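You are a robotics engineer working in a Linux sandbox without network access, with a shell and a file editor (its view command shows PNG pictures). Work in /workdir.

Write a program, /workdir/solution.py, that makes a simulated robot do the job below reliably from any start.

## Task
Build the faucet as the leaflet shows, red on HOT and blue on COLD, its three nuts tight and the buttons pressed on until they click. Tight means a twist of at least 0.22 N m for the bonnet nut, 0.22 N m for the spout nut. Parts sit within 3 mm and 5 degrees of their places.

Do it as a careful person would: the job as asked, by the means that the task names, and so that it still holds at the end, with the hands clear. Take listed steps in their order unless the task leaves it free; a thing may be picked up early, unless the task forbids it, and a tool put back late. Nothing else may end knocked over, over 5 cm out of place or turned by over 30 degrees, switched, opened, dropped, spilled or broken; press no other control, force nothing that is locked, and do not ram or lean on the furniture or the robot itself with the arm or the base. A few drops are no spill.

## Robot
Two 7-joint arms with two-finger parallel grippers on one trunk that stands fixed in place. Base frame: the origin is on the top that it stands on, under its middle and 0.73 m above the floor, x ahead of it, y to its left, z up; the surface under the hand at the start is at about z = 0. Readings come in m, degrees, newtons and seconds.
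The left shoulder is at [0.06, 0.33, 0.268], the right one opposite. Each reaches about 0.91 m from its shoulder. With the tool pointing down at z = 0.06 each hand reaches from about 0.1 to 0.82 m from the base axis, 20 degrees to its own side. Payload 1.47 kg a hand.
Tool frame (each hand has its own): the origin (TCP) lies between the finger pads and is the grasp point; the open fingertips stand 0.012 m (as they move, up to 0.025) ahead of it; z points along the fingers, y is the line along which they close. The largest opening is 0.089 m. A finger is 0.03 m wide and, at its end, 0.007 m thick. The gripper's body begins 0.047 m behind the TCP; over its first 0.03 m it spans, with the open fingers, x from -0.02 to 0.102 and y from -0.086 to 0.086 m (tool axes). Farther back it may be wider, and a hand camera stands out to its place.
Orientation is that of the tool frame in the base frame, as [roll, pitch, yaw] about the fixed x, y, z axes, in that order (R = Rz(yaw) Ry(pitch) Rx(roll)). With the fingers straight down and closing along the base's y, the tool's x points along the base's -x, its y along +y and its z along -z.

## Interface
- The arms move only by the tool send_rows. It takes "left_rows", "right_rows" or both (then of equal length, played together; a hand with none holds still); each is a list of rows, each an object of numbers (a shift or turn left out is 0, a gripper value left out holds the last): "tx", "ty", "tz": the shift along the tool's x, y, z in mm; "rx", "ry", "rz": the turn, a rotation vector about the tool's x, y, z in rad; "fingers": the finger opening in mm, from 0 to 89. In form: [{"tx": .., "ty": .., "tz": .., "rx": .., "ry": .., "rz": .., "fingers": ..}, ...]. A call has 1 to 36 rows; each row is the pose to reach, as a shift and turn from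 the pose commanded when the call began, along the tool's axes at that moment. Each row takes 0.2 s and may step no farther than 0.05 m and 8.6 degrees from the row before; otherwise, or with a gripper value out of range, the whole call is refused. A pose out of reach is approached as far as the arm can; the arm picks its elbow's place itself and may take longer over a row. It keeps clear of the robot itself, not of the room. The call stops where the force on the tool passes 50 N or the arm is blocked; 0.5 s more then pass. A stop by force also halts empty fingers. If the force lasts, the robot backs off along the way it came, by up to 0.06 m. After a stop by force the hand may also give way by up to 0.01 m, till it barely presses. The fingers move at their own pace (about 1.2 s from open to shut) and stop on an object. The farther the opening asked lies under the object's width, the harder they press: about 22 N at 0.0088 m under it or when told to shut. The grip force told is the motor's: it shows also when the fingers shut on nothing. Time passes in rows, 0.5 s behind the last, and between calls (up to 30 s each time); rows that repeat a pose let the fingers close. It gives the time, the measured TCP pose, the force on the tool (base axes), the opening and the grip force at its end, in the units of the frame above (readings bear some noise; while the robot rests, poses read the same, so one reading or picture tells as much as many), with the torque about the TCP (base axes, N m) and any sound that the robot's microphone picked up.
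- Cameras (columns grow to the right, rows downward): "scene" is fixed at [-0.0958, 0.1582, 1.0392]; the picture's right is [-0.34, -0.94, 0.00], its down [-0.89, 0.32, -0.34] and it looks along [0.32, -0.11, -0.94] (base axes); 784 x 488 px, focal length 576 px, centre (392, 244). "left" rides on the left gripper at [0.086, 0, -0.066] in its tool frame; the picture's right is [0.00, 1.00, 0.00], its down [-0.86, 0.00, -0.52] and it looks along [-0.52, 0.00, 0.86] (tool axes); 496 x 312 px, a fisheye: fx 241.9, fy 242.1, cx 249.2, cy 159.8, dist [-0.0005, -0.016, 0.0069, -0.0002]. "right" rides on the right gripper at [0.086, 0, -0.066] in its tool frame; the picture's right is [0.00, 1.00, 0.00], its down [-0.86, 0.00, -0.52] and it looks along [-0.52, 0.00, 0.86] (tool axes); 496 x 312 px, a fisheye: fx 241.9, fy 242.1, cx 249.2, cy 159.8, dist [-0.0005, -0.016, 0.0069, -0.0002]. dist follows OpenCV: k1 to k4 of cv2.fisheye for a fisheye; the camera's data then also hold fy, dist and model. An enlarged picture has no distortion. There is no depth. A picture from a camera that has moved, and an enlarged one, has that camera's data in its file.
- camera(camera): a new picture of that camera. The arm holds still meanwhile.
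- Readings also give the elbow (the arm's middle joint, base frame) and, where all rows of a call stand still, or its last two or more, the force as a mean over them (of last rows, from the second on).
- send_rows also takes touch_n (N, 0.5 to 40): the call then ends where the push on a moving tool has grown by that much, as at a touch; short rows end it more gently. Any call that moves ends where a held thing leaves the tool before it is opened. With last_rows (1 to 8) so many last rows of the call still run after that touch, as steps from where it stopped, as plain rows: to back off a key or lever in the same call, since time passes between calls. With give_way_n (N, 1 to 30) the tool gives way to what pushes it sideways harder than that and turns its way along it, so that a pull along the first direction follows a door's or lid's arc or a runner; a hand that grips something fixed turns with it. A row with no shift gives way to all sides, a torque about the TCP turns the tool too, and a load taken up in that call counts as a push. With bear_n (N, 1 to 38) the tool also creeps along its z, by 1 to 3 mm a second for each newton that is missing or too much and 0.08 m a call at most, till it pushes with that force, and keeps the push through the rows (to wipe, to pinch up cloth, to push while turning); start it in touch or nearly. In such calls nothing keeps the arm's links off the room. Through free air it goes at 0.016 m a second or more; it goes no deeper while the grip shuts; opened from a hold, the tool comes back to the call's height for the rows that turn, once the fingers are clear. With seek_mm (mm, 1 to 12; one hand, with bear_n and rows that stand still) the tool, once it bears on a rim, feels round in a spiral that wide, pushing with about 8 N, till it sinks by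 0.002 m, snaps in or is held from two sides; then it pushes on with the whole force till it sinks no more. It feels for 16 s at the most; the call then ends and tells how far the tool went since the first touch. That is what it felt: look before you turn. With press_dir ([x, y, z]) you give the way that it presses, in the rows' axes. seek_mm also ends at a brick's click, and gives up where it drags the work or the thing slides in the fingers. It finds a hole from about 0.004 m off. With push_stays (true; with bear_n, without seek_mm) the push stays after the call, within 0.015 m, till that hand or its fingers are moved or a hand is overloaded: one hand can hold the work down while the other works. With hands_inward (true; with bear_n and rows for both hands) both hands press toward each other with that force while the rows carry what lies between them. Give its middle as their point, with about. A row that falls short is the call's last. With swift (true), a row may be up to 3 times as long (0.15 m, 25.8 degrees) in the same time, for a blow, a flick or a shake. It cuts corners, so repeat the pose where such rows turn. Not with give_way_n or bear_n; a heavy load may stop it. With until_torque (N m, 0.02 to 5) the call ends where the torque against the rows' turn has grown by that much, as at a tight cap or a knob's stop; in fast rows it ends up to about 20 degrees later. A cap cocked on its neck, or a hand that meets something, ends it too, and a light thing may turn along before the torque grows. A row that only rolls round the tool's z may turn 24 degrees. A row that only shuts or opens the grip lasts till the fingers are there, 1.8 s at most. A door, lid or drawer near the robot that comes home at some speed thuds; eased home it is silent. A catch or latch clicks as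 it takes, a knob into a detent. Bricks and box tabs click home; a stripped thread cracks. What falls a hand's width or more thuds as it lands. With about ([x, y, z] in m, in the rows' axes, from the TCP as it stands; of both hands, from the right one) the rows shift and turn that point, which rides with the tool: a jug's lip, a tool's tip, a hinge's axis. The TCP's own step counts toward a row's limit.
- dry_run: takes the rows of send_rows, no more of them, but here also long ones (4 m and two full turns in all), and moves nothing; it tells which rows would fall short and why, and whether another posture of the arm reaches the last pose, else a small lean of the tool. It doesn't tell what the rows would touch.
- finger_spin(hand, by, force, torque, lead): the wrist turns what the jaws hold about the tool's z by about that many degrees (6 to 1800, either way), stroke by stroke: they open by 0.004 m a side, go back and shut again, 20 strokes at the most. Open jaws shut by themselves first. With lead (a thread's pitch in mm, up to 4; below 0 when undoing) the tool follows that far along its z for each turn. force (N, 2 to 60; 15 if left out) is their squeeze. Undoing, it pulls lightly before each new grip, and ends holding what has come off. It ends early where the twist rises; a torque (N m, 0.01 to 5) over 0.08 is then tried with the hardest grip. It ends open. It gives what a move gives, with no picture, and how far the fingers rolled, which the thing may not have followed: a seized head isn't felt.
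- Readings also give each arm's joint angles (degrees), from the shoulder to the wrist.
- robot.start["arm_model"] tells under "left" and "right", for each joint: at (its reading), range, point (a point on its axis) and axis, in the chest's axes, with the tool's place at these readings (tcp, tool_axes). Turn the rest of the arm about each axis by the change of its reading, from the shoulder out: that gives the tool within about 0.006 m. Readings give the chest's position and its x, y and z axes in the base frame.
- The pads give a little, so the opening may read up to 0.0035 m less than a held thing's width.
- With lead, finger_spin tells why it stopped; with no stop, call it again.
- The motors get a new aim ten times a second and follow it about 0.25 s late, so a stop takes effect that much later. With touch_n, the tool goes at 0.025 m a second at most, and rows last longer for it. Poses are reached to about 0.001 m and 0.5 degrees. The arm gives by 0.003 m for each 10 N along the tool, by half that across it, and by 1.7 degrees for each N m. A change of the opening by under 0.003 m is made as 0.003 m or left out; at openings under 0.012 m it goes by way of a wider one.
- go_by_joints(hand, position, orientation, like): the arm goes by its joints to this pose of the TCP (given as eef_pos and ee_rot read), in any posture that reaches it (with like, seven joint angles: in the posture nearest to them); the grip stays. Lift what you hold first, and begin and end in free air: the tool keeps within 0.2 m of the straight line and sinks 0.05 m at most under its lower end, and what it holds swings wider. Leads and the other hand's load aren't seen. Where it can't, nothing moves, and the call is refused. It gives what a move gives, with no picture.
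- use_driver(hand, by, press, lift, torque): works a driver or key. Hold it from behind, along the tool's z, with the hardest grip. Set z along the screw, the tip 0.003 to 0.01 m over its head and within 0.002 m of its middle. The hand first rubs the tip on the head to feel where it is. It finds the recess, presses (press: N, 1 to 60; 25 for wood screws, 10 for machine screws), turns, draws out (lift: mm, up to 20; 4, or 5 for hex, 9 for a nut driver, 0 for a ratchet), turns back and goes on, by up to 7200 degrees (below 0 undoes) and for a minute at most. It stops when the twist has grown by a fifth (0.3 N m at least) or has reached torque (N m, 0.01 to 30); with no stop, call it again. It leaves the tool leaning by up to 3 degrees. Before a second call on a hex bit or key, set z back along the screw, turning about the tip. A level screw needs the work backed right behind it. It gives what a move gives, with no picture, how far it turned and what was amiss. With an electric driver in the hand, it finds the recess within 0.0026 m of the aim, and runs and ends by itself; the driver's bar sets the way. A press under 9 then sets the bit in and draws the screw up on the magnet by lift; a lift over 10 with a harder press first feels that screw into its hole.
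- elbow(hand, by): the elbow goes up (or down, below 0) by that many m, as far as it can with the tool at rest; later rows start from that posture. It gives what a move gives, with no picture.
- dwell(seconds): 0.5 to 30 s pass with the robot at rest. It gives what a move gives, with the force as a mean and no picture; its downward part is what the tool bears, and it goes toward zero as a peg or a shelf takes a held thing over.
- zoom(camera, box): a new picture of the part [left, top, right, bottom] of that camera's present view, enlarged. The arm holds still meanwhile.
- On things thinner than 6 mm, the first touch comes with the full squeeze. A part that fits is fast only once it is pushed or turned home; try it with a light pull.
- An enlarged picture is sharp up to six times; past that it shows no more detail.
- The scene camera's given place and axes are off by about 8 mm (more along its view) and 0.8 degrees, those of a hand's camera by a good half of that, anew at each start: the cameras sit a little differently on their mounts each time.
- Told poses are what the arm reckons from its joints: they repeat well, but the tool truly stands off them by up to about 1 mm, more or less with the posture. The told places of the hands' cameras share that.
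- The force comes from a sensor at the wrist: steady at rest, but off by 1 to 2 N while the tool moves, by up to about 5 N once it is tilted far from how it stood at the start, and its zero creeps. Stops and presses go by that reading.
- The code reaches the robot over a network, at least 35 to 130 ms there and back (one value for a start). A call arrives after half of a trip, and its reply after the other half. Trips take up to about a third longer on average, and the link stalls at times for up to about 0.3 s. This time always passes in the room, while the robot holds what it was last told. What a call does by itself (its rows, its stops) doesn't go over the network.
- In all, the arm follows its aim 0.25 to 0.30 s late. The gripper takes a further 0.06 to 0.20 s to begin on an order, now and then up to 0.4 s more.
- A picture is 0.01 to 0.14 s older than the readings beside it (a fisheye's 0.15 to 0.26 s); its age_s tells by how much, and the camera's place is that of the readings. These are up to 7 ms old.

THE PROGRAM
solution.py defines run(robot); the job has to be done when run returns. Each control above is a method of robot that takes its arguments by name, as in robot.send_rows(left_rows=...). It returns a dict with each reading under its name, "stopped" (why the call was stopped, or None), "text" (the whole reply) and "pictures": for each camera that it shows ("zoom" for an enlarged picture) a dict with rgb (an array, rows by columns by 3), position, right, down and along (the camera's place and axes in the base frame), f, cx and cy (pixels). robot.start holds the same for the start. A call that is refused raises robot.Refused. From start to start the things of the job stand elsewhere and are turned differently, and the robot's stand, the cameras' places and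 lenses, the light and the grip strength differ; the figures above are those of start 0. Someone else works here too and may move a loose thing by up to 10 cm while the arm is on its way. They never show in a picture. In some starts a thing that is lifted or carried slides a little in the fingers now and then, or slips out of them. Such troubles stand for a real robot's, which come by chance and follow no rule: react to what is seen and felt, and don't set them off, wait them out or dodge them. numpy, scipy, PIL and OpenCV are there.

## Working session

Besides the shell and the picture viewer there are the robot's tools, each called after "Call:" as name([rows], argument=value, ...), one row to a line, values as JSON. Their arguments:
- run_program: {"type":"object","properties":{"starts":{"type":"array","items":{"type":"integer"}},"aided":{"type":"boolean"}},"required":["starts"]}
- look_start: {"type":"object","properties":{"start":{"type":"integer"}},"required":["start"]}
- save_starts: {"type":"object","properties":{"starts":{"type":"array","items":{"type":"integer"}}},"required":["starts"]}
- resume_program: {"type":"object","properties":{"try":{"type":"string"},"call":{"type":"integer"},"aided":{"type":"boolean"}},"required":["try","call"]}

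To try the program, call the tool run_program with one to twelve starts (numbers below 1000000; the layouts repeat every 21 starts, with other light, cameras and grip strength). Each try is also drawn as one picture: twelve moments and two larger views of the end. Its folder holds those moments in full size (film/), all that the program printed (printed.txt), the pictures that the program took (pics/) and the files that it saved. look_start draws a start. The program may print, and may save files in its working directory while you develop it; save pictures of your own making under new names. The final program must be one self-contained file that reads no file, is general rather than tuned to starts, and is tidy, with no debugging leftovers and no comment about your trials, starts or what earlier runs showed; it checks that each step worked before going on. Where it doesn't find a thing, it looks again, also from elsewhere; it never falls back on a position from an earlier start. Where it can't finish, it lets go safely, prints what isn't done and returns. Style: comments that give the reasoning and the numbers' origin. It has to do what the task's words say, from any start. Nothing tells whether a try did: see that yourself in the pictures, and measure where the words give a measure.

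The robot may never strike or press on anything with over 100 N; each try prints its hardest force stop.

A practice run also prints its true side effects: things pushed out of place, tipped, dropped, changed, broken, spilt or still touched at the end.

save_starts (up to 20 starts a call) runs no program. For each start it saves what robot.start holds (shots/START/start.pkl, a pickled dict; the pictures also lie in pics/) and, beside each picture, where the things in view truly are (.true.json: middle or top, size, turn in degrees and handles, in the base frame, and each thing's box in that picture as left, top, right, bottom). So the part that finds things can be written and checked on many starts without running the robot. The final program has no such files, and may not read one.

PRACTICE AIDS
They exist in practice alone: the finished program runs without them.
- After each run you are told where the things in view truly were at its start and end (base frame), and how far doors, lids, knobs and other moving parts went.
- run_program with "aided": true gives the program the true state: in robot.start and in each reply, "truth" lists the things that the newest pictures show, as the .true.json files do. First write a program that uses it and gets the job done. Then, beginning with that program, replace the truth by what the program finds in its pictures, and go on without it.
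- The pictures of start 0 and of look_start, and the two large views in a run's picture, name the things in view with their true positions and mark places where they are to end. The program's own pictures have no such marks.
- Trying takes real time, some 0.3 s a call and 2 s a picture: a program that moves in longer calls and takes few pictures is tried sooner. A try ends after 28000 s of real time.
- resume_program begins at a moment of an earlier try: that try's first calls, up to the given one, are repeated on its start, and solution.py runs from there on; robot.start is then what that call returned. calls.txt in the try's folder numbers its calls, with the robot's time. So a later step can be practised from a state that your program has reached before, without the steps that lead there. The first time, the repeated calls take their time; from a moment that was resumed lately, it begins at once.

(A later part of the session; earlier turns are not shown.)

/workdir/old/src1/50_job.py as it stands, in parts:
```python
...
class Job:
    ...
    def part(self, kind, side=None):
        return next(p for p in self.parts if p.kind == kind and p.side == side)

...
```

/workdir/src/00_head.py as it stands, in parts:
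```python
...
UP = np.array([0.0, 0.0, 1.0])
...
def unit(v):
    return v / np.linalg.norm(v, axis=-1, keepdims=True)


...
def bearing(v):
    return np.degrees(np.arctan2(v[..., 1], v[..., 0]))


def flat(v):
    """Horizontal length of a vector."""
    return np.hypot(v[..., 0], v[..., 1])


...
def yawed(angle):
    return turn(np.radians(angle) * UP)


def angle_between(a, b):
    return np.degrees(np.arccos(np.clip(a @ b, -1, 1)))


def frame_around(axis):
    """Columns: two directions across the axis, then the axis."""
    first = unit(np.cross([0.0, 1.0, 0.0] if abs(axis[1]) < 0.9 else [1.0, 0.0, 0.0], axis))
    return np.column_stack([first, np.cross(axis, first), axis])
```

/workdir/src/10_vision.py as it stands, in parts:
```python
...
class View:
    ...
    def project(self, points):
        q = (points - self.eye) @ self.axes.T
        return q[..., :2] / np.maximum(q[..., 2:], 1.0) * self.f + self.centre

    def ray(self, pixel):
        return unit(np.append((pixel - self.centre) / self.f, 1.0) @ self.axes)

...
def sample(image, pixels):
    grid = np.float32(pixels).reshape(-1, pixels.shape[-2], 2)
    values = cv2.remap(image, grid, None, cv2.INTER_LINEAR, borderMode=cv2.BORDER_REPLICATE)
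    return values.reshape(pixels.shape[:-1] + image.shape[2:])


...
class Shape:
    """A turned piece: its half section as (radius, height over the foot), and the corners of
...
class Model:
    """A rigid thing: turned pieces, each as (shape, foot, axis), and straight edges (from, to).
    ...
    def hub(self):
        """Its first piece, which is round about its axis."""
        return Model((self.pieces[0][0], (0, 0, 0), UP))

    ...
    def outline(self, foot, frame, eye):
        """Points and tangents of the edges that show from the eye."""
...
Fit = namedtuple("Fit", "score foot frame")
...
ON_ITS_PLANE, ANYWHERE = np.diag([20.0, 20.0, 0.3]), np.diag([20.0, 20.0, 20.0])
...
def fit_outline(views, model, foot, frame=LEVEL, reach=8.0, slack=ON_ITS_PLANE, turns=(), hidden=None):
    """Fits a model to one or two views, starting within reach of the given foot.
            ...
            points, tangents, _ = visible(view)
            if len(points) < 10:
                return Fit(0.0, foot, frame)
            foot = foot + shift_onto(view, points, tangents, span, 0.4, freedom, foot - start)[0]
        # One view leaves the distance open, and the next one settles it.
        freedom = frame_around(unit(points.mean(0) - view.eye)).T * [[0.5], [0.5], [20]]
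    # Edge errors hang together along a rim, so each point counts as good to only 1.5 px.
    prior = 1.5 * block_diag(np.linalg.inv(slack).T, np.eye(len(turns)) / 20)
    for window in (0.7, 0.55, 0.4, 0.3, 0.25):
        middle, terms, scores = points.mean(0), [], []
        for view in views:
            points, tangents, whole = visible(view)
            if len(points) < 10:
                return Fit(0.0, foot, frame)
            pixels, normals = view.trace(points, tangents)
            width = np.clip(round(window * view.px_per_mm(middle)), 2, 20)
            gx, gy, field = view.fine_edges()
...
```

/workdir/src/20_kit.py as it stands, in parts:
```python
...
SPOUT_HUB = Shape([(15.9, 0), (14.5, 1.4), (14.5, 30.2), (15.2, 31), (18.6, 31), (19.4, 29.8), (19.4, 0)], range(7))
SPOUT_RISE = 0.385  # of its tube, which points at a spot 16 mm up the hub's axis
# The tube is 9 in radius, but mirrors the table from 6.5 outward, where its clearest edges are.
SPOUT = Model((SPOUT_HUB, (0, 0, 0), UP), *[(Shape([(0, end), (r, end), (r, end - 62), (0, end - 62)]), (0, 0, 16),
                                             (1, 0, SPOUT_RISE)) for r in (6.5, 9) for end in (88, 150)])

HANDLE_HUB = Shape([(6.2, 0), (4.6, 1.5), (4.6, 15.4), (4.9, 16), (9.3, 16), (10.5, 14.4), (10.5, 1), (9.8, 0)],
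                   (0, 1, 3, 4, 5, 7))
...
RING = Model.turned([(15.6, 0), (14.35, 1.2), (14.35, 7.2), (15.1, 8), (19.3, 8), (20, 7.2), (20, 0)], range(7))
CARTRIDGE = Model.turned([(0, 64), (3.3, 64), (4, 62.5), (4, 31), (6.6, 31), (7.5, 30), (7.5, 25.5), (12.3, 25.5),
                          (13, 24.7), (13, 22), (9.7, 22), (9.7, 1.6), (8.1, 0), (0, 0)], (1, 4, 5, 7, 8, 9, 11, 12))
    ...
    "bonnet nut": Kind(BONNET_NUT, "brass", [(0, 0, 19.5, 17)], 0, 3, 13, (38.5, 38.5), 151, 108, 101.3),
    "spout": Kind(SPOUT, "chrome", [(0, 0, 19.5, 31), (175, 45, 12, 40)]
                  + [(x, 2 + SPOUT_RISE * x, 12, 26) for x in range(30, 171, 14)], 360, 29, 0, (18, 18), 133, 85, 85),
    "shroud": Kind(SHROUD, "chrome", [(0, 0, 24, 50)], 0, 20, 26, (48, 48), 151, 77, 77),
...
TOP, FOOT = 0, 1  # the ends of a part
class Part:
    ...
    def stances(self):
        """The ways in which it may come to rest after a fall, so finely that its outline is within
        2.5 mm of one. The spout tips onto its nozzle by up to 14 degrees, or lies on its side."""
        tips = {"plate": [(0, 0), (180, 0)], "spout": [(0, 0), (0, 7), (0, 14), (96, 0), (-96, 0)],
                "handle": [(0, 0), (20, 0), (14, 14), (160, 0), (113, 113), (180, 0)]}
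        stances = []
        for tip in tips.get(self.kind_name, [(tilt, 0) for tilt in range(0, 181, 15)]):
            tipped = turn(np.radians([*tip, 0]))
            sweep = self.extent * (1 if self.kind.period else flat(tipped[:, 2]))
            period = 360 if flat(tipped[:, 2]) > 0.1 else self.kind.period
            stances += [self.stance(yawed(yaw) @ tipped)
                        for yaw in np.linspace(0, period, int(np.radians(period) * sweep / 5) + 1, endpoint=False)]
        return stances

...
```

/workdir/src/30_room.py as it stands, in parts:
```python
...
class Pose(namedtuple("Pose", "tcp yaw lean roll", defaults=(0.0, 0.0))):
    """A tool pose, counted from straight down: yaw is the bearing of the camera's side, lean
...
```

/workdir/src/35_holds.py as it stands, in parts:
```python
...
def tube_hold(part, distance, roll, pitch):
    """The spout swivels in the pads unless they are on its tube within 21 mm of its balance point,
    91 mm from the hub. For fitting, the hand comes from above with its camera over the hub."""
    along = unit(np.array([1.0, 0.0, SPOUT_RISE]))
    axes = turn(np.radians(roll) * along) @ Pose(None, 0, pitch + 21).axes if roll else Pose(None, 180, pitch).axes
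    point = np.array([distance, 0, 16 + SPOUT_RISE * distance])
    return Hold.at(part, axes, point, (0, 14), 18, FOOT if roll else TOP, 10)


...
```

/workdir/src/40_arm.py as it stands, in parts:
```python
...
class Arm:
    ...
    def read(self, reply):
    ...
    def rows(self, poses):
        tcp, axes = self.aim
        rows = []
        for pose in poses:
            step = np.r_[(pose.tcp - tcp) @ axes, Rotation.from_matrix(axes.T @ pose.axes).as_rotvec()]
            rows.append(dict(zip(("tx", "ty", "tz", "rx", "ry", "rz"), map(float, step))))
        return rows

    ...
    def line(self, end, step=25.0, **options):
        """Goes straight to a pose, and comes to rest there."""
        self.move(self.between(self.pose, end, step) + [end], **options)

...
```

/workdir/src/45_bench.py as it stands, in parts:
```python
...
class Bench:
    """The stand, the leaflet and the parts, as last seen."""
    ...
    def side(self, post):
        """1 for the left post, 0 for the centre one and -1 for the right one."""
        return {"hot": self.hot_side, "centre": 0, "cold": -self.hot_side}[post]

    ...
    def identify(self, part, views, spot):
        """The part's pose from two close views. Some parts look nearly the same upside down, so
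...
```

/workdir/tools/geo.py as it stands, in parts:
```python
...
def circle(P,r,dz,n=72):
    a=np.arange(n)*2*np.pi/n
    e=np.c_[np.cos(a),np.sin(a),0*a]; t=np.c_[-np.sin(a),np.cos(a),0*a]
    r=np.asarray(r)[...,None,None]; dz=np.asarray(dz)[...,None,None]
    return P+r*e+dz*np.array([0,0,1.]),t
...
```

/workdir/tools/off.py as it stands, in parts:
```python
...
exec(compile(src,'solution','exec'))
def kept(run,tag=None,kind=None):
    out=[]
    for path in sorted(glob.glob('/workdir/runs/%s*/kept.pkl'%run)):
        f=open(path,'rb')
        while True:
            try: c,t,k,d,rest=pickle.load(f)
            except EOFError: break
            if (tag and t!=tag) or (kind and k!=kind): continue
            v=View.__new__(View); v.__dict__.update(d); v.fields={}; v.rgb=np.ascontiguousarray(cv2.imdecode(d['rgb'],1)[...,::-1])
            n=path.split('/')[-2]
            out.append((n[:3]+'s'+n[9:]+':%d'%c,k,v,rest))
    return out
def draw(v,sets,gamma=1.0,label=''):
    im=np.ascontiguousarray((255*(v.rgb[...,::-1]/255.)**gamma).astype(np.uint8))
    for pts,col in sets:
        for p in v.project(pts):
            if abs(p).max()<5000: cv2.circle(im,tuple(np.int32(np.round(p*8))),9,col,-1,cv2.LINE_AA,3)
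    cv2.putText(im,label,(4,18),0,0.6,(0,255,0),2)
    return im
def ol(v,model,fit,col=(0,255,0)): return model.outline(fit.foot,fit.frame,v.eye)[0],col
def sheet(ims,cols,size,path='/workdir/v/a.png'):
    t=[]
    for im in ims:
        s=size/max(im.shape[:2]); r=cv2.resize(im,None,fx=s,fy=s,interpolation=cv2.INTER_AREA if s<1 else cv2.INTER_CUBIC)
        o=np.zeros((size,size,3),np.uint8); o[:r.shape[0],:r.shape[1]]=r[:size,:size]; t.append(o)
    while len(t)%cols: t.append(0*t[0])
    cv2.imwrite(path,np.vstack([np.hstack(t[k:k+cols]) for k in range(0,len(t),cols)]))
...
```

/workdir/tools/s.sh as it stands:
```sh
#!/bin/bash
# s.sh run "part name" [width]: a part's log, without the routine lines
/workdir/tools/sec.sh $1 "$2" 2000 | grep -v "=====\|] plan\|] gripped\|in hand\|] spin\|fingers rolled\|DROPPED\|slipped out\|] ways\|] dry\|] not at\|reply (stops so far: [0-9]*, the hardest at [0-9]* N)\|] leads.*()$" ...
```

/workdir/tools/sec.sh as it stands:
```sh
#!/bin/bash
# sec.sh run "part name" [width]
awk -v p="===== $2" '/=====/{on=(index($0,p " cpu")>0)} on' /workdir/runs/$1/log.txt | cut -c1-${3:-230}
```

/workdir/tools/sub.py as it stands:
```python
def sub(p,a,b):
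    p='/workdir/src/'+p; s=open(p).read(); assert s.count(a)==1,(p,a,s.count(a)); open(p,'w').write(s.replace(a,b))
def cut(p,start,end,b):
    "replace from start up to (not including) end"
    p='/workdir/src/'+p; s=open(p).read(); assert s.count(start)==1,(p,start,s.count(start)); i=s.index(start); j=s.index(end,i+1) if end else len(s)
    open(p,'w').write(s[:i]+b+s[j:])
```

```bash
cd /workdir && grep -h "FAILED" runs/036_start*/log.txt | cut -c1-200; for p in diverter spout; do echo "--- $p"; tools/s.sh 036_start4 "$p" 200 | head -24; done
```

```text
[616 945s] FAILED ring (([477. -21.   4.] 0.00 25.00 180))
[819 1635s] FAILED spout (([237.  56.  56.] -17.00 73.00 147))
[927 1808s] FAILED cold shroud (([310. 102. 102.] 77.00 -45.00 0) ([ 300. -326.   54.] 29.00 98.00 180))
[1180 2331s] FAILED cold handle (([ 309. -102.  126.] 118.00 -91.00 0) ([310. 102. 135.] 127.00 180.00 0))
[1226 2397s] FAILED hot button (([367. -98.   6.] 0.00 -70.00 0))
[339 550s] FAILED hot cartridge (([275. 139.  14.] -9.00 34.00 81))
[498 1173s] FAILED hot bonnet nut (([201.  51.   9.] 0.00 122.00 0) ([360.  52. 109.] 101.00 -83.00 0))
[659 1570s] FAILED spout nut ()
[980 2018s] FAILED cold button (([ -59. -179.    9.] -3.00 10.00 90))
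[206 300s] FAILED diverter (([305. 112.   6.] -1.00 -82.00 90))
[234 340s] FAILED hot seal (([312. -19.   7.] 0.00 128.00 180) ([ 194. -295.    7.] 0.00 -91.00 0))
[680 1204s] FAILED spout (([200.  -1.  25.] -39.00 -151.00 14))
[832 1433s] FAILED cold handle (([400. 199. 362.] 354.00 -89.00 1) ([360.  52. 135.] 127.00 -89.00 0))
[230 336s] FAILED diverter (([281. 185.   6.] -2.00 -85.00 90))
[269 380s] FAILED cold seal (([ 188. -187.    9.] -4.00 -167.00 90) ([311. 102.  80.] 73.00 -178.00 0))
[620 1000s] FAILED cold bonnet nut (([310. 102. 109.] 101.00 7.00 0) ([477. -11.   9.] 0.00 -78.00 0))
[750 1242s] FAILED spout (([154. -17.  25.] -39.00 -30.00 14))
[999 1775s] FAILED cold shroud (([310. 102. 102.] 77.00 -59.00 0) ([ 311. -110.  130.] 91.00 -37.00 29))
[1141 2027s] FAILED cold handle (([ 313. -103.  169.] 160.00 -90.00 1) ([310. 101. 135.] 127.00 -90.00 0))
[1264 2316s] FAILED cold button (([316. -98. 169.] 160.00 -84.00 16))
--- diverter
148 look 0.14 [157 253 5] off [-7.4 1.3 -0] yaw 0 0.00
148 PRINT Trouble with the: it is not where it was seen
161 inspect [164 252 0] 0.69 -> 0.45 [165 254 21] tilt 14 (([166 252 22] 5 -95 0))
165 look 0.44 [164 261 5.6] off [-0.8 2.2 0.2] yaw 3.17 0.26
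171 FORCED 7 15 [268 160 109]
177 leads left (200 105) ((0.60 [268 171 0]) (0.41 [48 271 0]) (0.15 [68 246 0]) )
185 inspect [268 171 0] 0.53 -> 0.66 [268 172 5.6] tilt 91 (([270 173 6] -2 -81 90))
186 slide left ([269 173 41] 60 -34 0) [49 49 0]
189 look 0.57 [286 175 6.2] off [0.9 0.1 0.1] yaw -79 -81
193 slid 0 [49 48 -13] [-1.2 -1.2 3.7]
199 look 0 [326 219 6.1] off [-9.1 -4.1 -0] yaw -89 -79
199 PRINT Trouble with the: it is not where it was seen
207 leads left (335 230) ((0.64 [271 182 0]) (0.54 [292 183 0]) (0.51 [267 182 0]))
215 inspect [271 182 0] 0.56 -> 0.69 [275 181 5.8] tilt 91 (([276 182 6] -1 -85 90))
216 slide left ([273 177 40] 240 22 0) [31 31 0]
219 look 0.67 [292 182 6.4] off [0.1 -0.1 0.2] yaw 94 95
223 slid 0 [32 32 -12] [0.1 -0.1 0.1]
229 look 0 [308 201 6.2] off [-16 -13 -0] yaw 93 94
229 PRINT Trouble with the: it is not where it was seen
230 FAILED (([281 185 6] -2 -85 90))
--- spout
626 look 0.66 [352 389 14] off [-0.2 0.1 0.1] yaw -179 -179
632 FORCED 2 22 [375 409 50]
642 inspect [388 390 0] 0.37 -> 0.17 [420 536 46] tilt 95 (([240 511 15] -13 66 96))
646 inspect [388 390 0] 0.31 -> 0.12 [407 559 34] tilt 8.21 (([240 511 15] -13 66 96))
650 leads left (470 330) ((0.15 [348 474 0]))
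654 leads left (335 230) ((0.55 [235 499 0]) (0.61 [240 497 0]) (0.42 [264 491 0]) )
662 inspect [240 497 0] 0.75 -> 0.62 [238 501 15] tilt 95 (([240 511 15] -13 66 96))
666 look 0.48 [304 543 23] off [-20 0.6 -0] yaw 176 176
670 look 0.48 [323 542 23] off [19 -0.8 0.1] yaw 176 176
674 look 0.53 [303 543 23] off [-19 0.6 0] yaw 176 176
694 unwind left [-39 -27 -20 171 -5.3 44 144]
696 unwound [57 -12 -7.2 105 -1.5 87 -129]
697 meet ([328 19 295] 179 -4.58 52) ([367 4.1 298] 10 13 51) 0 8
705 met 0.47 off [20 7.1 4.7] 2.08 TRUE shift [-22 -5.1 4.9] tilt 56
708 felt -0.16 10 [1.4 -0.7 2] [-0.8 -0.6 -2.2]
710 passed [0.4 1.3 4.4] [-1.1 -0.8 -0.2]
719 lowered [1.9 -0.7 90] force [1.1 0.9 0.5] (1.97 -11 -0.69) TRUE shift [1 -0.5 -8.7] tilt 25
720 on post 0.12 [1.5 -1.4 -6.3] best (0.19 [310 -0.6 124]) yaw -178 (([229 -3 134] 53 -88 25))
721 PRINT Trouble with the: it does not go onto its post
725 set down [192 47 -4.1] [-0.1 0.6 -1.4]
731 look 0.69 [195 55 0.1] off [3.1 8.3 0] yaw -119 -120
735 look 0.67 [195 55 0.3] off [0.4 -0.5 0.2] yaw -116 -119
740 PRINT Trouble with the: the fingers did not close on it
744 look 0.69 [195 54 0.2] off [0.1 -0.3 0.1] yaw -117 -116
```

```bash
cd /workdir && cat > tools/t30.py <<'E'
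exec(open('/workdir/tools/off.py').read())
ims=[]
for n,k,v,rest in kept('036_start4','look','spout')[1:4]:
    ims.append(draw(v,[ol(v,SPOUT,Fit(0,rest[0],rest[1]))],label=n))
for n,k,v,rest in kept('036_start4','pair','spout')[4:6]+kept('036_start4','meet','spout')[:1]:
    ims.append(draw(v,[],label=n))
sheet(ims,3,496)
E
python3 tools/t30.py
```

```text
(no output)
```

View /workdir/v/a.png

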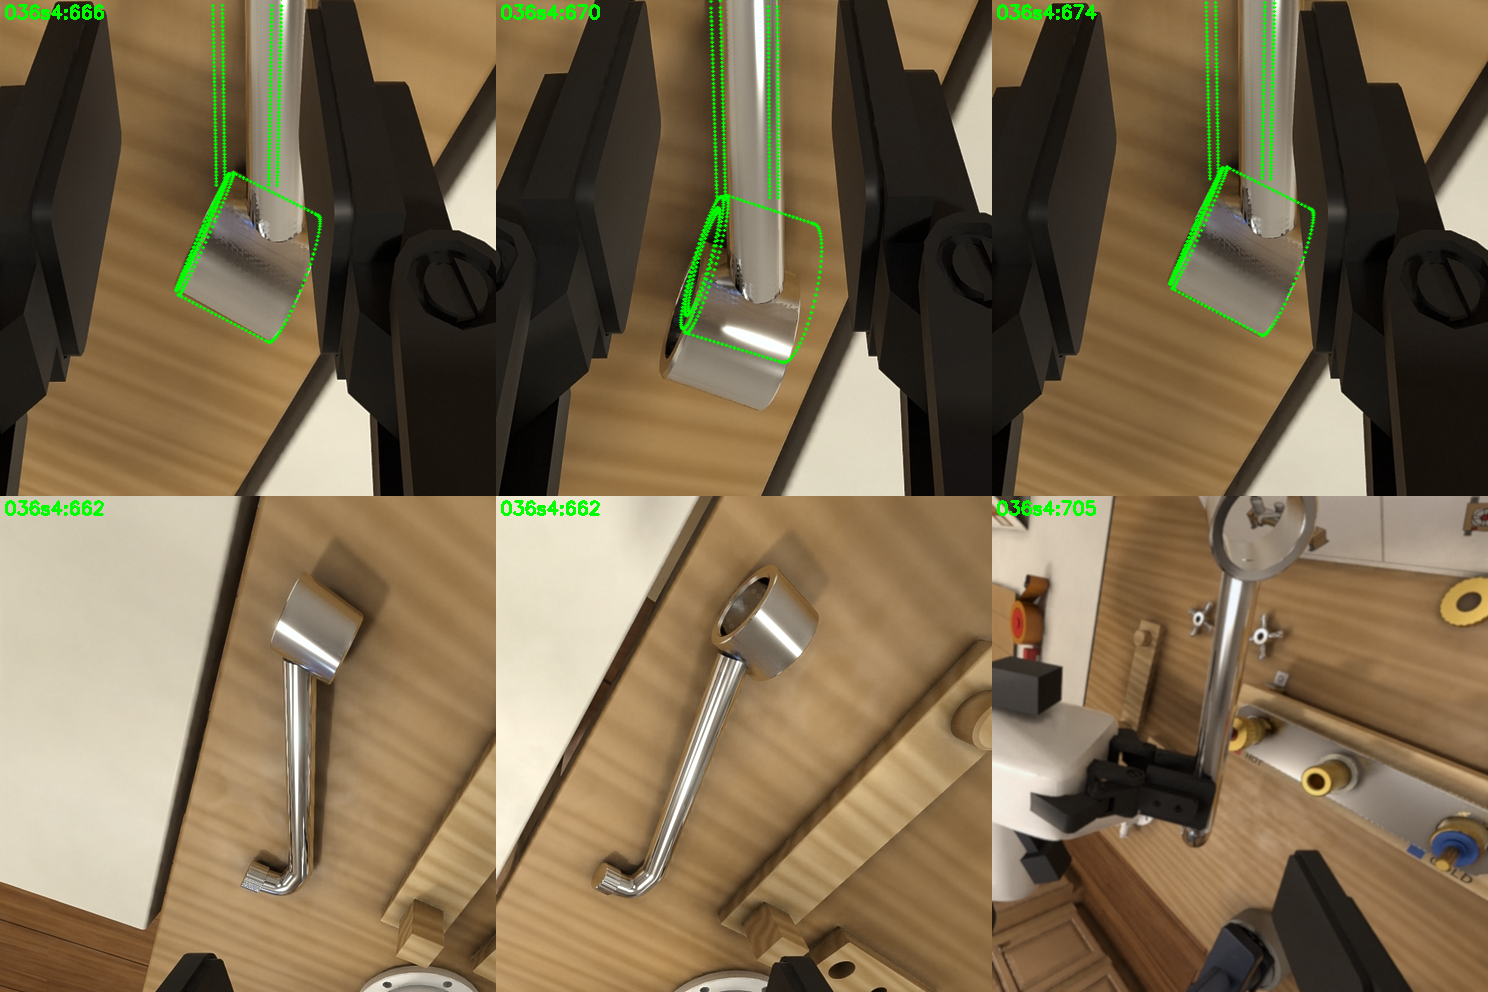

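```bash
cd /workdir && cat > tools/t31.py <<'E'
exec(open('/workdir/tools/off.py').read())
K=kept('036_start4','pair','spout')[4:6]; views=[k[2] for k in K]
n,k,v,rest=kept('036_start4','look','spout')[1]; foot,frame=rest
f=fit_outline(views,SPOUT.hub(),foot,frame,4,ANYWHERE,frame_around(frame[:,2]).T[:2]); _print(f.score,f.foot,f.frame)
def tri(pix):
    A=np.zeros((3,3));b=np.zeros(3)
    for v,p in zip(views,pix):
        r=v.ray(np.array(p,float)); M=np.eye(3)-np.outer(r,r); A+=M;b+=M@v.eye
    return np.linalg.solve(A,b)
nz=tri([(247,378),(597-496,381)]); _print('nozzle',(nz-f.foot)@f.frame)
q=(nz-f.foot)@f.frame; fr=f.frame@yawed(bearing(q))
# rectify on the spout's plane
ims=[]
for v in views:
    xs,zs=np.meshgrid(np.arange(-25,200,1/6),np.arange(95,-15,-1/6))
    P=f.foot+np.stack([xs,0*xs,zs],-1)@fr.T
    im=np.ascontiguousarray(sample(v.rgb,v.project(P))[...,::-1])
    for x in range(0,200,20): cv2.line(im,(6*(x+25),0),(6*(x+25),660),(0,255,0),1); cv2.putText(im,str(x),(6*(x+25)+2,12),0,.5,(0,255,0),1)
    for z in range(0,100,20): cv2.line(im,(0,6*(95-z)),(1350,6*(95-z)),(0,255,0),1); cv2.putText(im,str(z),(2,6*(95-z)-2),0,.5,(0,255,0),1)
    cv2.line(im,(150,6*(95-16)),(150+6*170,int(6*(95-16-.385*170))),(0,0,255),1)
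    ims.append(im)
cv2.imwrite('v/a.png',np.vstack(ims))
E
python3 tools/t31.py
```

```text
0.5741963909546544 [325.6 542.7  22.7] [[-1.   0.  -0.1]
 [ 0.1  0.1 -1. ]
 [-0.  -1.  -0.1]]
nozzle [177.3   2.5  40.2]
```

View /workdir/v/a.png

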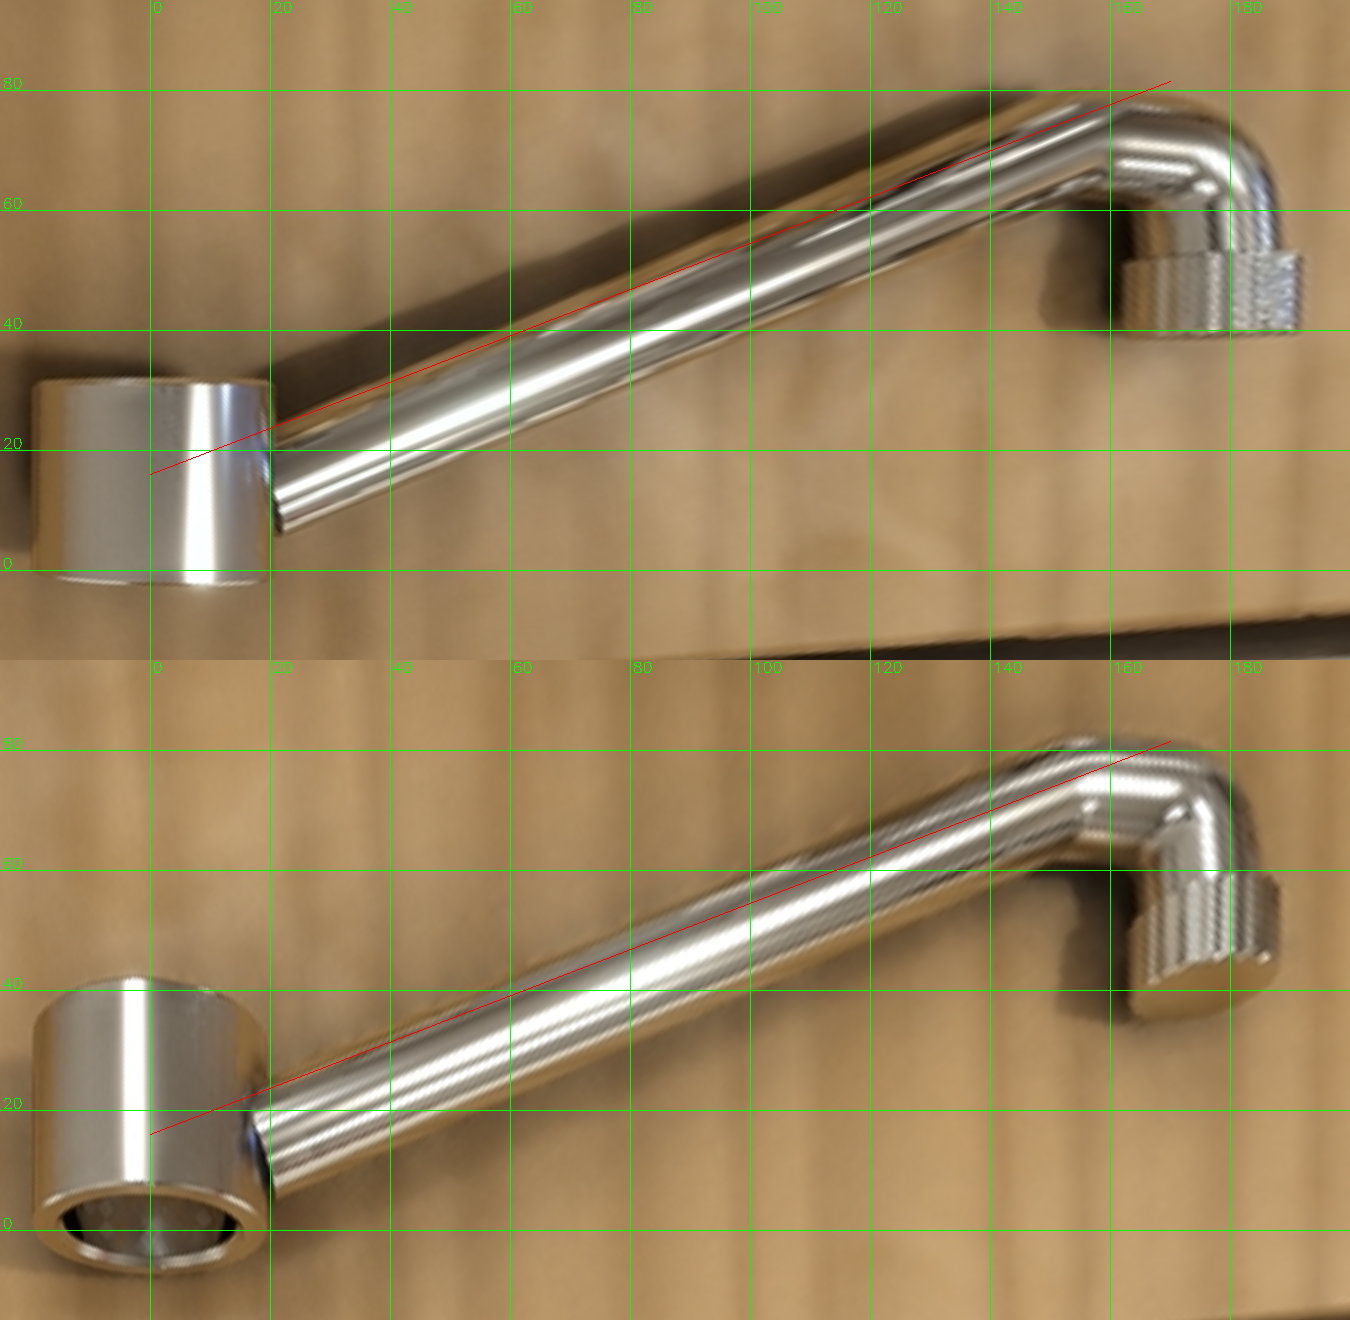

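```bash
cd /workdir && cat > tools/t32.py <<'E'
exec(open('/workdir/tools/off.py').read())
ims=[]; b=Bench()
K=[k for k in kept('036','pair') if 'cartridge' in k[1]]
for a,c in zip(K[::2],K[1::2]):
    views=[a[2],c[2]]; spot,T=a[3]; part=[p for p in b.parts if p.name==a[1]][0]
    if np.linalg.norm(T[0][0][:2]-spot[:2])>25 or T[0][3]<60: continue
    f=b.identify(part,views,spot); _print(a[0],a[1],round(f.score,2),f.foot+f.frame@part.centre,angle_between(f.frame[:,2],UP),T)
    for v in views:
        ax=f.frame[:,2]; side=unit(np.cross(ax,v.eye-f.foot))
        zs,xs=np.meshgrid(np.arange(-8,72,1/8),np.arange(20,-20,-1/8))
        im=np.ascontiguousarray(sample(v.rgb,v.project(f.foot+zs[...,None]*ax+xs[...,None]*side))[...,::-1])
        for z in range(0,70,10): cv2.line(im,(8*(z+8),0),(8*(z+8),14),(0,255,0),1); cv2.putText(im,str(z),(8*(z+8)+2,12),0,.45,(0,255,0),1)
        for x in range(-15,16,5): cv2.line(im,(0,8*(20-x)),(14,8*(20-x)),(0,255,0),1)
        P=CARTRIDGE.outline(f.foot,f.frame,v.eye)[0]; n=np.cross(ax,side); d=P-v.eye; Q=v.eye+d*(((f.foot-v.eye)@n)/(d@n))[:,None]-f.foot
        for q in Q: cv2.circle(im,(int(8*(q@ax+8)),int(8*(20-q@side))),1,(0,255,255),-1)
        ims.append(im)
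ims=ims[:8]
cv2.imwrite('v/a.png',np.vstack([np.hstack(ims[k:k+2]) for k in range(0,len(ims),2)]))
E
sed -i 's/^def kept/def log(*a): pass\ndef kept/' tools/off.py; python3 tools/t32.py
```

```text
036s1:484 hot cartridge 0.45 [196.2 124.5  10.3] 88.6533615939325 [(array([196., 126.,  14.]), -8.0, -90.0, 81)]
036s2:257 hot cartridge 0.42 [266.3 123.8  10.3] 88.62914166907511 [(array([266., 126.,  14.]), -9.0, -129.0, 81)]
036s2:290 hot cartridge 0.0 [279.4 123.7  14.8] 149.8680328190495 [(array([273., 137.,  14.]), -8.0, 30.0, 81)]
036s2:302 hot cartridge 0.49 [272.8 136.7  12.9] 87.5939999910668 [(array([273., 137.,  14.]), -8.0, 30.0, 81)]
036s2:324 hot cartridge 0.56 [272.2 136.   12.6] 85.45409206993239 [(array([272., 136.,  14.]), -8.0, 28.0, 81)]
036s3:298 cold cartridge 0.41 [240.8 183.6  17.8] 88.02147991437224 [(array([240., 183.,  14.]), -4.0, -13.0, 81)]
036s3:320 cold cartridge 0.49 [238.5 183.4  11.7] 88.4747335940262 [(array([240., 183.,  14.]), -4.0, -13.0, 81)]
036s3:342 cold cartridge 0.3 [244.9 183.1  18.1] 90.07278968531814 [(array([243., 182.,  14.]), -5.0, -14.0, 81)]
036s3:346 cold cartridge 0.4 [242.8 182.9  13.1] 89.8934559376192 [(array([243., 182.,  14.]), -5.0, -14.0, 81)]
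```

View /workdir/v/a.png

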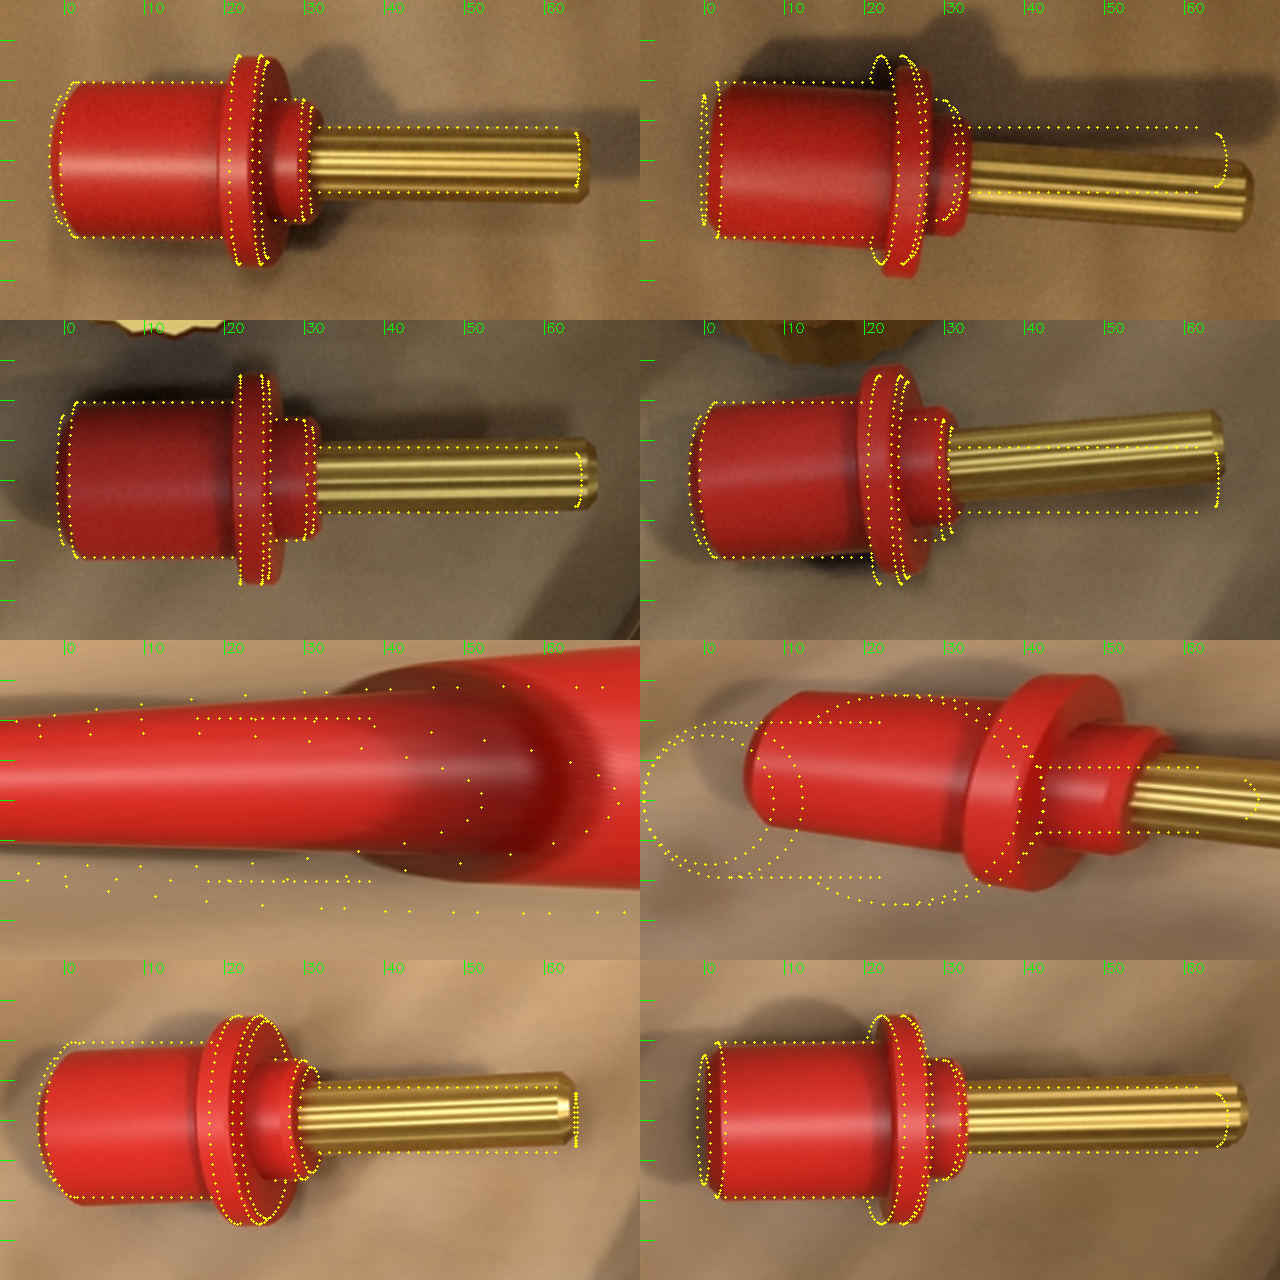

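```bash
cd /workdir && cp -r src old/src5
python3 - <<'E'
exec(open('/workdir/tools/sub.py').read())
cut('20_kit.py','SPOUT_RISE = 0.385','HANDLE_HUB','''SPOUT_ROOT, SPOUT_RISE = 6.3, 0.437  # its tube points at a spot that far up the hub's axis, and has this slope
NOZZLE = Shape([(0, 14), (11.5, 14), (11.5, 0), (0, 0)], (1, 2))
# The tube is 9 in radius, but mirrors the table from 6.5 outward, where its clearest edges are.
SPOUT = Model((SPOUT_HUB, (0, 0, 0), UP), (NOZZLE, (174.5, 0, 42), UP),
              *[(Shape([(0, end), (r, end), (r, end - 66), (0, end - 66)]), (0, 0, SPOUT_ROOT), (1, 0, SPOUT_RISE))
                for r in (6.5, 9) for end in (94, 160)])

''')
sub('20_kit.py','''[(0, 0, 19.5, 31), (175, 45, 12, 40)]
                  + [(x, 2 + SPOUT_RISE * x, 12, 26) for x in range(30, 171, 14)]''','''[(0, 0, 19.5, 31), (174.5, 42, 12, 41)]
                  + [(x, SPOUT_RISE * x - 4, 10, 21) for x in range(28, 160, 12)]''')
sub('20_kit.py','[(0, 64), (3.3, 64), (4, 62.5), (4, 31), (6.6, 31)','[(0, 64), (3.2, 64), (4.3, 62.5), (4.3, 31), (6.6, 31)')
sub('20_kit.py','''"handle": [(0, 0), (20, 0), (14, 14), (160, 0), (113, 113), (180, 0)]}''','''"handle": [(0, 0), (20, 0), (14, 14), (160, 0), (113, 113), (180, 0)],
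                "cartridge": [(tilt, 0) for tilt in (0, 15, 32, 48, 65, 81, 95, 110, 125)]}''')
sub('20_kit.py','''The spout tips onto its nozzle by up to 14 degrees, or lies on its side."""''','''The spout tips onto its nozzle by up to 14 degrees, or lies on its side;
        a cartridge mostly lies on its foot and flange, at 81 degrees."""''')
sub('35_holds.py','Pose(None, 0, pitch + 21)','Pose(None, 0, pitch + 24)')
sub('35_holds.py','16 + SPOUT_RISE * distance','SPOUT_ROOT + SPOUT_RISE * distance')
sub('35_holds.py','(0, 14), 18, FOOT if roll else TOP, 10)','(0, 12), 18, FOOT if roll else TOP, 8)')
sub('10_vision.py','for window in (0.7, 0.55, 0.4, 0.3, 0.25):','for window in (2.5, 1.8, 1.2) * (reach > 5 and len(turns) > 1) + (0.7, 0.55, 0.4, 0.3, 0.25):')
E
cat > tools/t33.py <<'E'
"""identify() on all kept pairs"""
exec(open('/workdir/tools/off.py').read())
b=Bench(); rows={}
for run in sys.argv[1].split(','):
  K=kept(run,'pair')
  for a,c in zip(K[::2],K[1::2]):
    if len(sys.argv)>2 and sys.argv[2] not in a[1]: continue
    views=[a[2],c[2]]; spot,T=a[3][:2]; part=[p for p in b.parts if p.name==a[1]][0]
    f=b.identify(part,views,spot); mid=f.foot+f.frame@part.centre
    t=min(T,key=lambda t:flat(t[0]-spot)) if T else None
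    if t is None: s='?%.2f/%d'%(f.score,angle_between(f.frame[:,2],UP))
    elif flat(t[0]-spot)>25 or abs(t[0][2]-spot[2])>60: s='x%.2f'%f.score
    else: s='%s %.2f e%.0f t%d/%d'%(a[0][3:],f.score,np.linalg.norm(mid-t[0]),round(angle_between(f.frame[:,2],UP)),t[3])
    rows.setdefault(part.kind_name,[]).append(s)
for k,v in rows.items(): _print(k,' | '.join(v))
E
time python3 tools/t33.py 036
```

```text
plate s1:126 0.98 e3 t1/0 | s2:128 0.83 e1 t178/180 | s3:148 0.98 e2 t1/0 | s4:110 0.95 e2 t0/2
diverter x0.28 | x0.15 | x0.21 | x0.18 | x0.35 | x0.13 | x0.21 | x0.20 | x0.29 | x0.26 | x0.32 | x0.22 | s1:299 0.67 e1 t91/90 | s3:190 0.65 e1 t89/90 | s4:161 0.46 e10 t46/0 | s4:185 0.69 e2 t89/90 | s4:215 0.70 e1 t91/90
seal s1:435 0.70 e3 t1/0 | s3:233 0.71 e1 t1/180
cartridge s1:484 0.67 e1 t81/81 | s2:257 0.71 e1 t81/81 | s2:290 0.19 e28 t15/81 | s2:302 0.68 e1 t81/81 | s2:324 0.69 e1 t81/81 | s2:377 0.91 e1 t0/0 | s3:298 0.64 e0 t80/81 | s3:320 0.71 e0 t81/81 | s3:342 0.60 e1 t81/81 | s3:346 0.67 e1 t80/81 | s4:297 0.83 e1 t55/56
ring s1:592 0.95 e0 t1/0 | s1:615 0.91 e1 t1/180 | s2:419 0.93 e1 t0/0 | s3:454 0.89 e0 t1/0 | s4:420 0.75 e1 t90/90
bonnet nut s1:647 0.64 e1 t150/151 | s1:726 0.84 e2 t1/0 | s2:468 0.81 e2 t2/0 | s2:531 0.83 e2 t1/0 | x0.21 | x0.46 | s3:549 0.82 e2 t179/180 | s4:548 0.77 e2 t179/180 | s4:619 0.84 e1 t2/0
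spout s1:771 0.76 e3 t15/14 | x0.46 | s2:572 0.54 e12 t9/17 | x0.00 | x0.17 | s4:662 0.27 e20 t96/96
shroud s1:863 0.82 e1 t179/180 | x0.23 | s4:822 0.37 e30 t90/29 | x0.17 | x0.10 | x0.00 | x0.00 | x0.22 | x0.00 | x0.25 | x0.23 | s4:937 0.27 e25 t29/29 | x0.38 | x0.41 | x0.42 | x0.37 | x0.43
handle s1:978 0.71 e1 t1/0 | x0.00 | x0.00 | x0.14 | x0.00 | x0.10 | x0.00 | x0.19 | s3:748 0.57 e1 t2/0 | s4:1046 0.68 e1 t180/180
button s1:1225 0.91 e1 t0/0 | x0.36 | x0.17 | x0.16 | x0.32
spout nut ?0.77/178
real	1m41.490s
user	1m40.785s
sys	0m1.060s
```

```bash
cd /workdir && cat > tools/t34.py <<'E'
"""draw identify() on chosen pairs: t34.py run:call ..."""
exec(open('/workdir/tools/off.py').read())
b=Bench(); ims=[]
for key in sys.argv[1:]:
    r,c=key.split(':'); K=[k for k in kept(r[:3]+'_start'+r[4:],'pair') if k[0]==key]
    views=[k[2] for k in K[:2]]; spot,T=K[0][3][:2]; part=[p for p in b.parts if p.name==K[0][1]][0]
    f=b.identify(part,views,spot); _print(key,round(f.score,2),f.foot+f.frame@part.centre,angle_between(f.frame[:,2],UP),T)
    ims+=[draw(views[0],[ol(views[0],part.kind.model,f)],label=key),draw(views[1],[])]
sheet(ims,4,390)
E
python3 tools/t34.py 036s4:662 036s2:572 036s4:161 036s3:233 036s1:435 036s1:615 036s1:592 036s4:937
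```

```text
036s4:662 0.27 [252.9 503.   28. ] 96.10490539169734 [(array([240., 511.,  15.]), -13.0, 66.0, 96)]
036s2:572 0.54 [355.  330.2  55.7] 8.671986025211144 [(array([356., 330.,  44.]), -26.0, -97.0, 17)]
036s4:161 0.46 [164.8 261.2  25.2] 46.29096965601328 [(array([166., 252.,  22.]), 5.0, -95.0, 0)]
036s3:233 0.71 [311.4 -18.3   8. ] 0.5762319519801963 [(array([312., -19.,   7.]), 0.0, 128.0, 180), (array([ 194., -295.,    7.]), 0.0, -91.0, 0)]
036s1:435 0.7 [ 126.2 -153.4    4.8] 1.281005631451707 [(array([ 128., -153.,    7.]), 0.0, -68.0, 0), (array([311., 102.,  80.]), 73.0, 149.0, 0)]
036s1:615 0.91 [477.2 -21.4   4.3] 0.6588503468396886 [(array([477., -21.,   4.]), 0.0, 25.0, 180)]
036s1:592 0.95 [ 409.4 -139.2    3.8] 0.9225921815848934 [(array([ 409., -139.,    4.]), 0.0, 101.0, 0)]
036s4:937 0.27 [ 310.6 -104.8  105.1] 28.89985213106245 [(array([310., 102., 102.]), 77.0, -59.0, 0), (array([ 311., -110.,  130.]), 91.0, -37.0, 29)]
```

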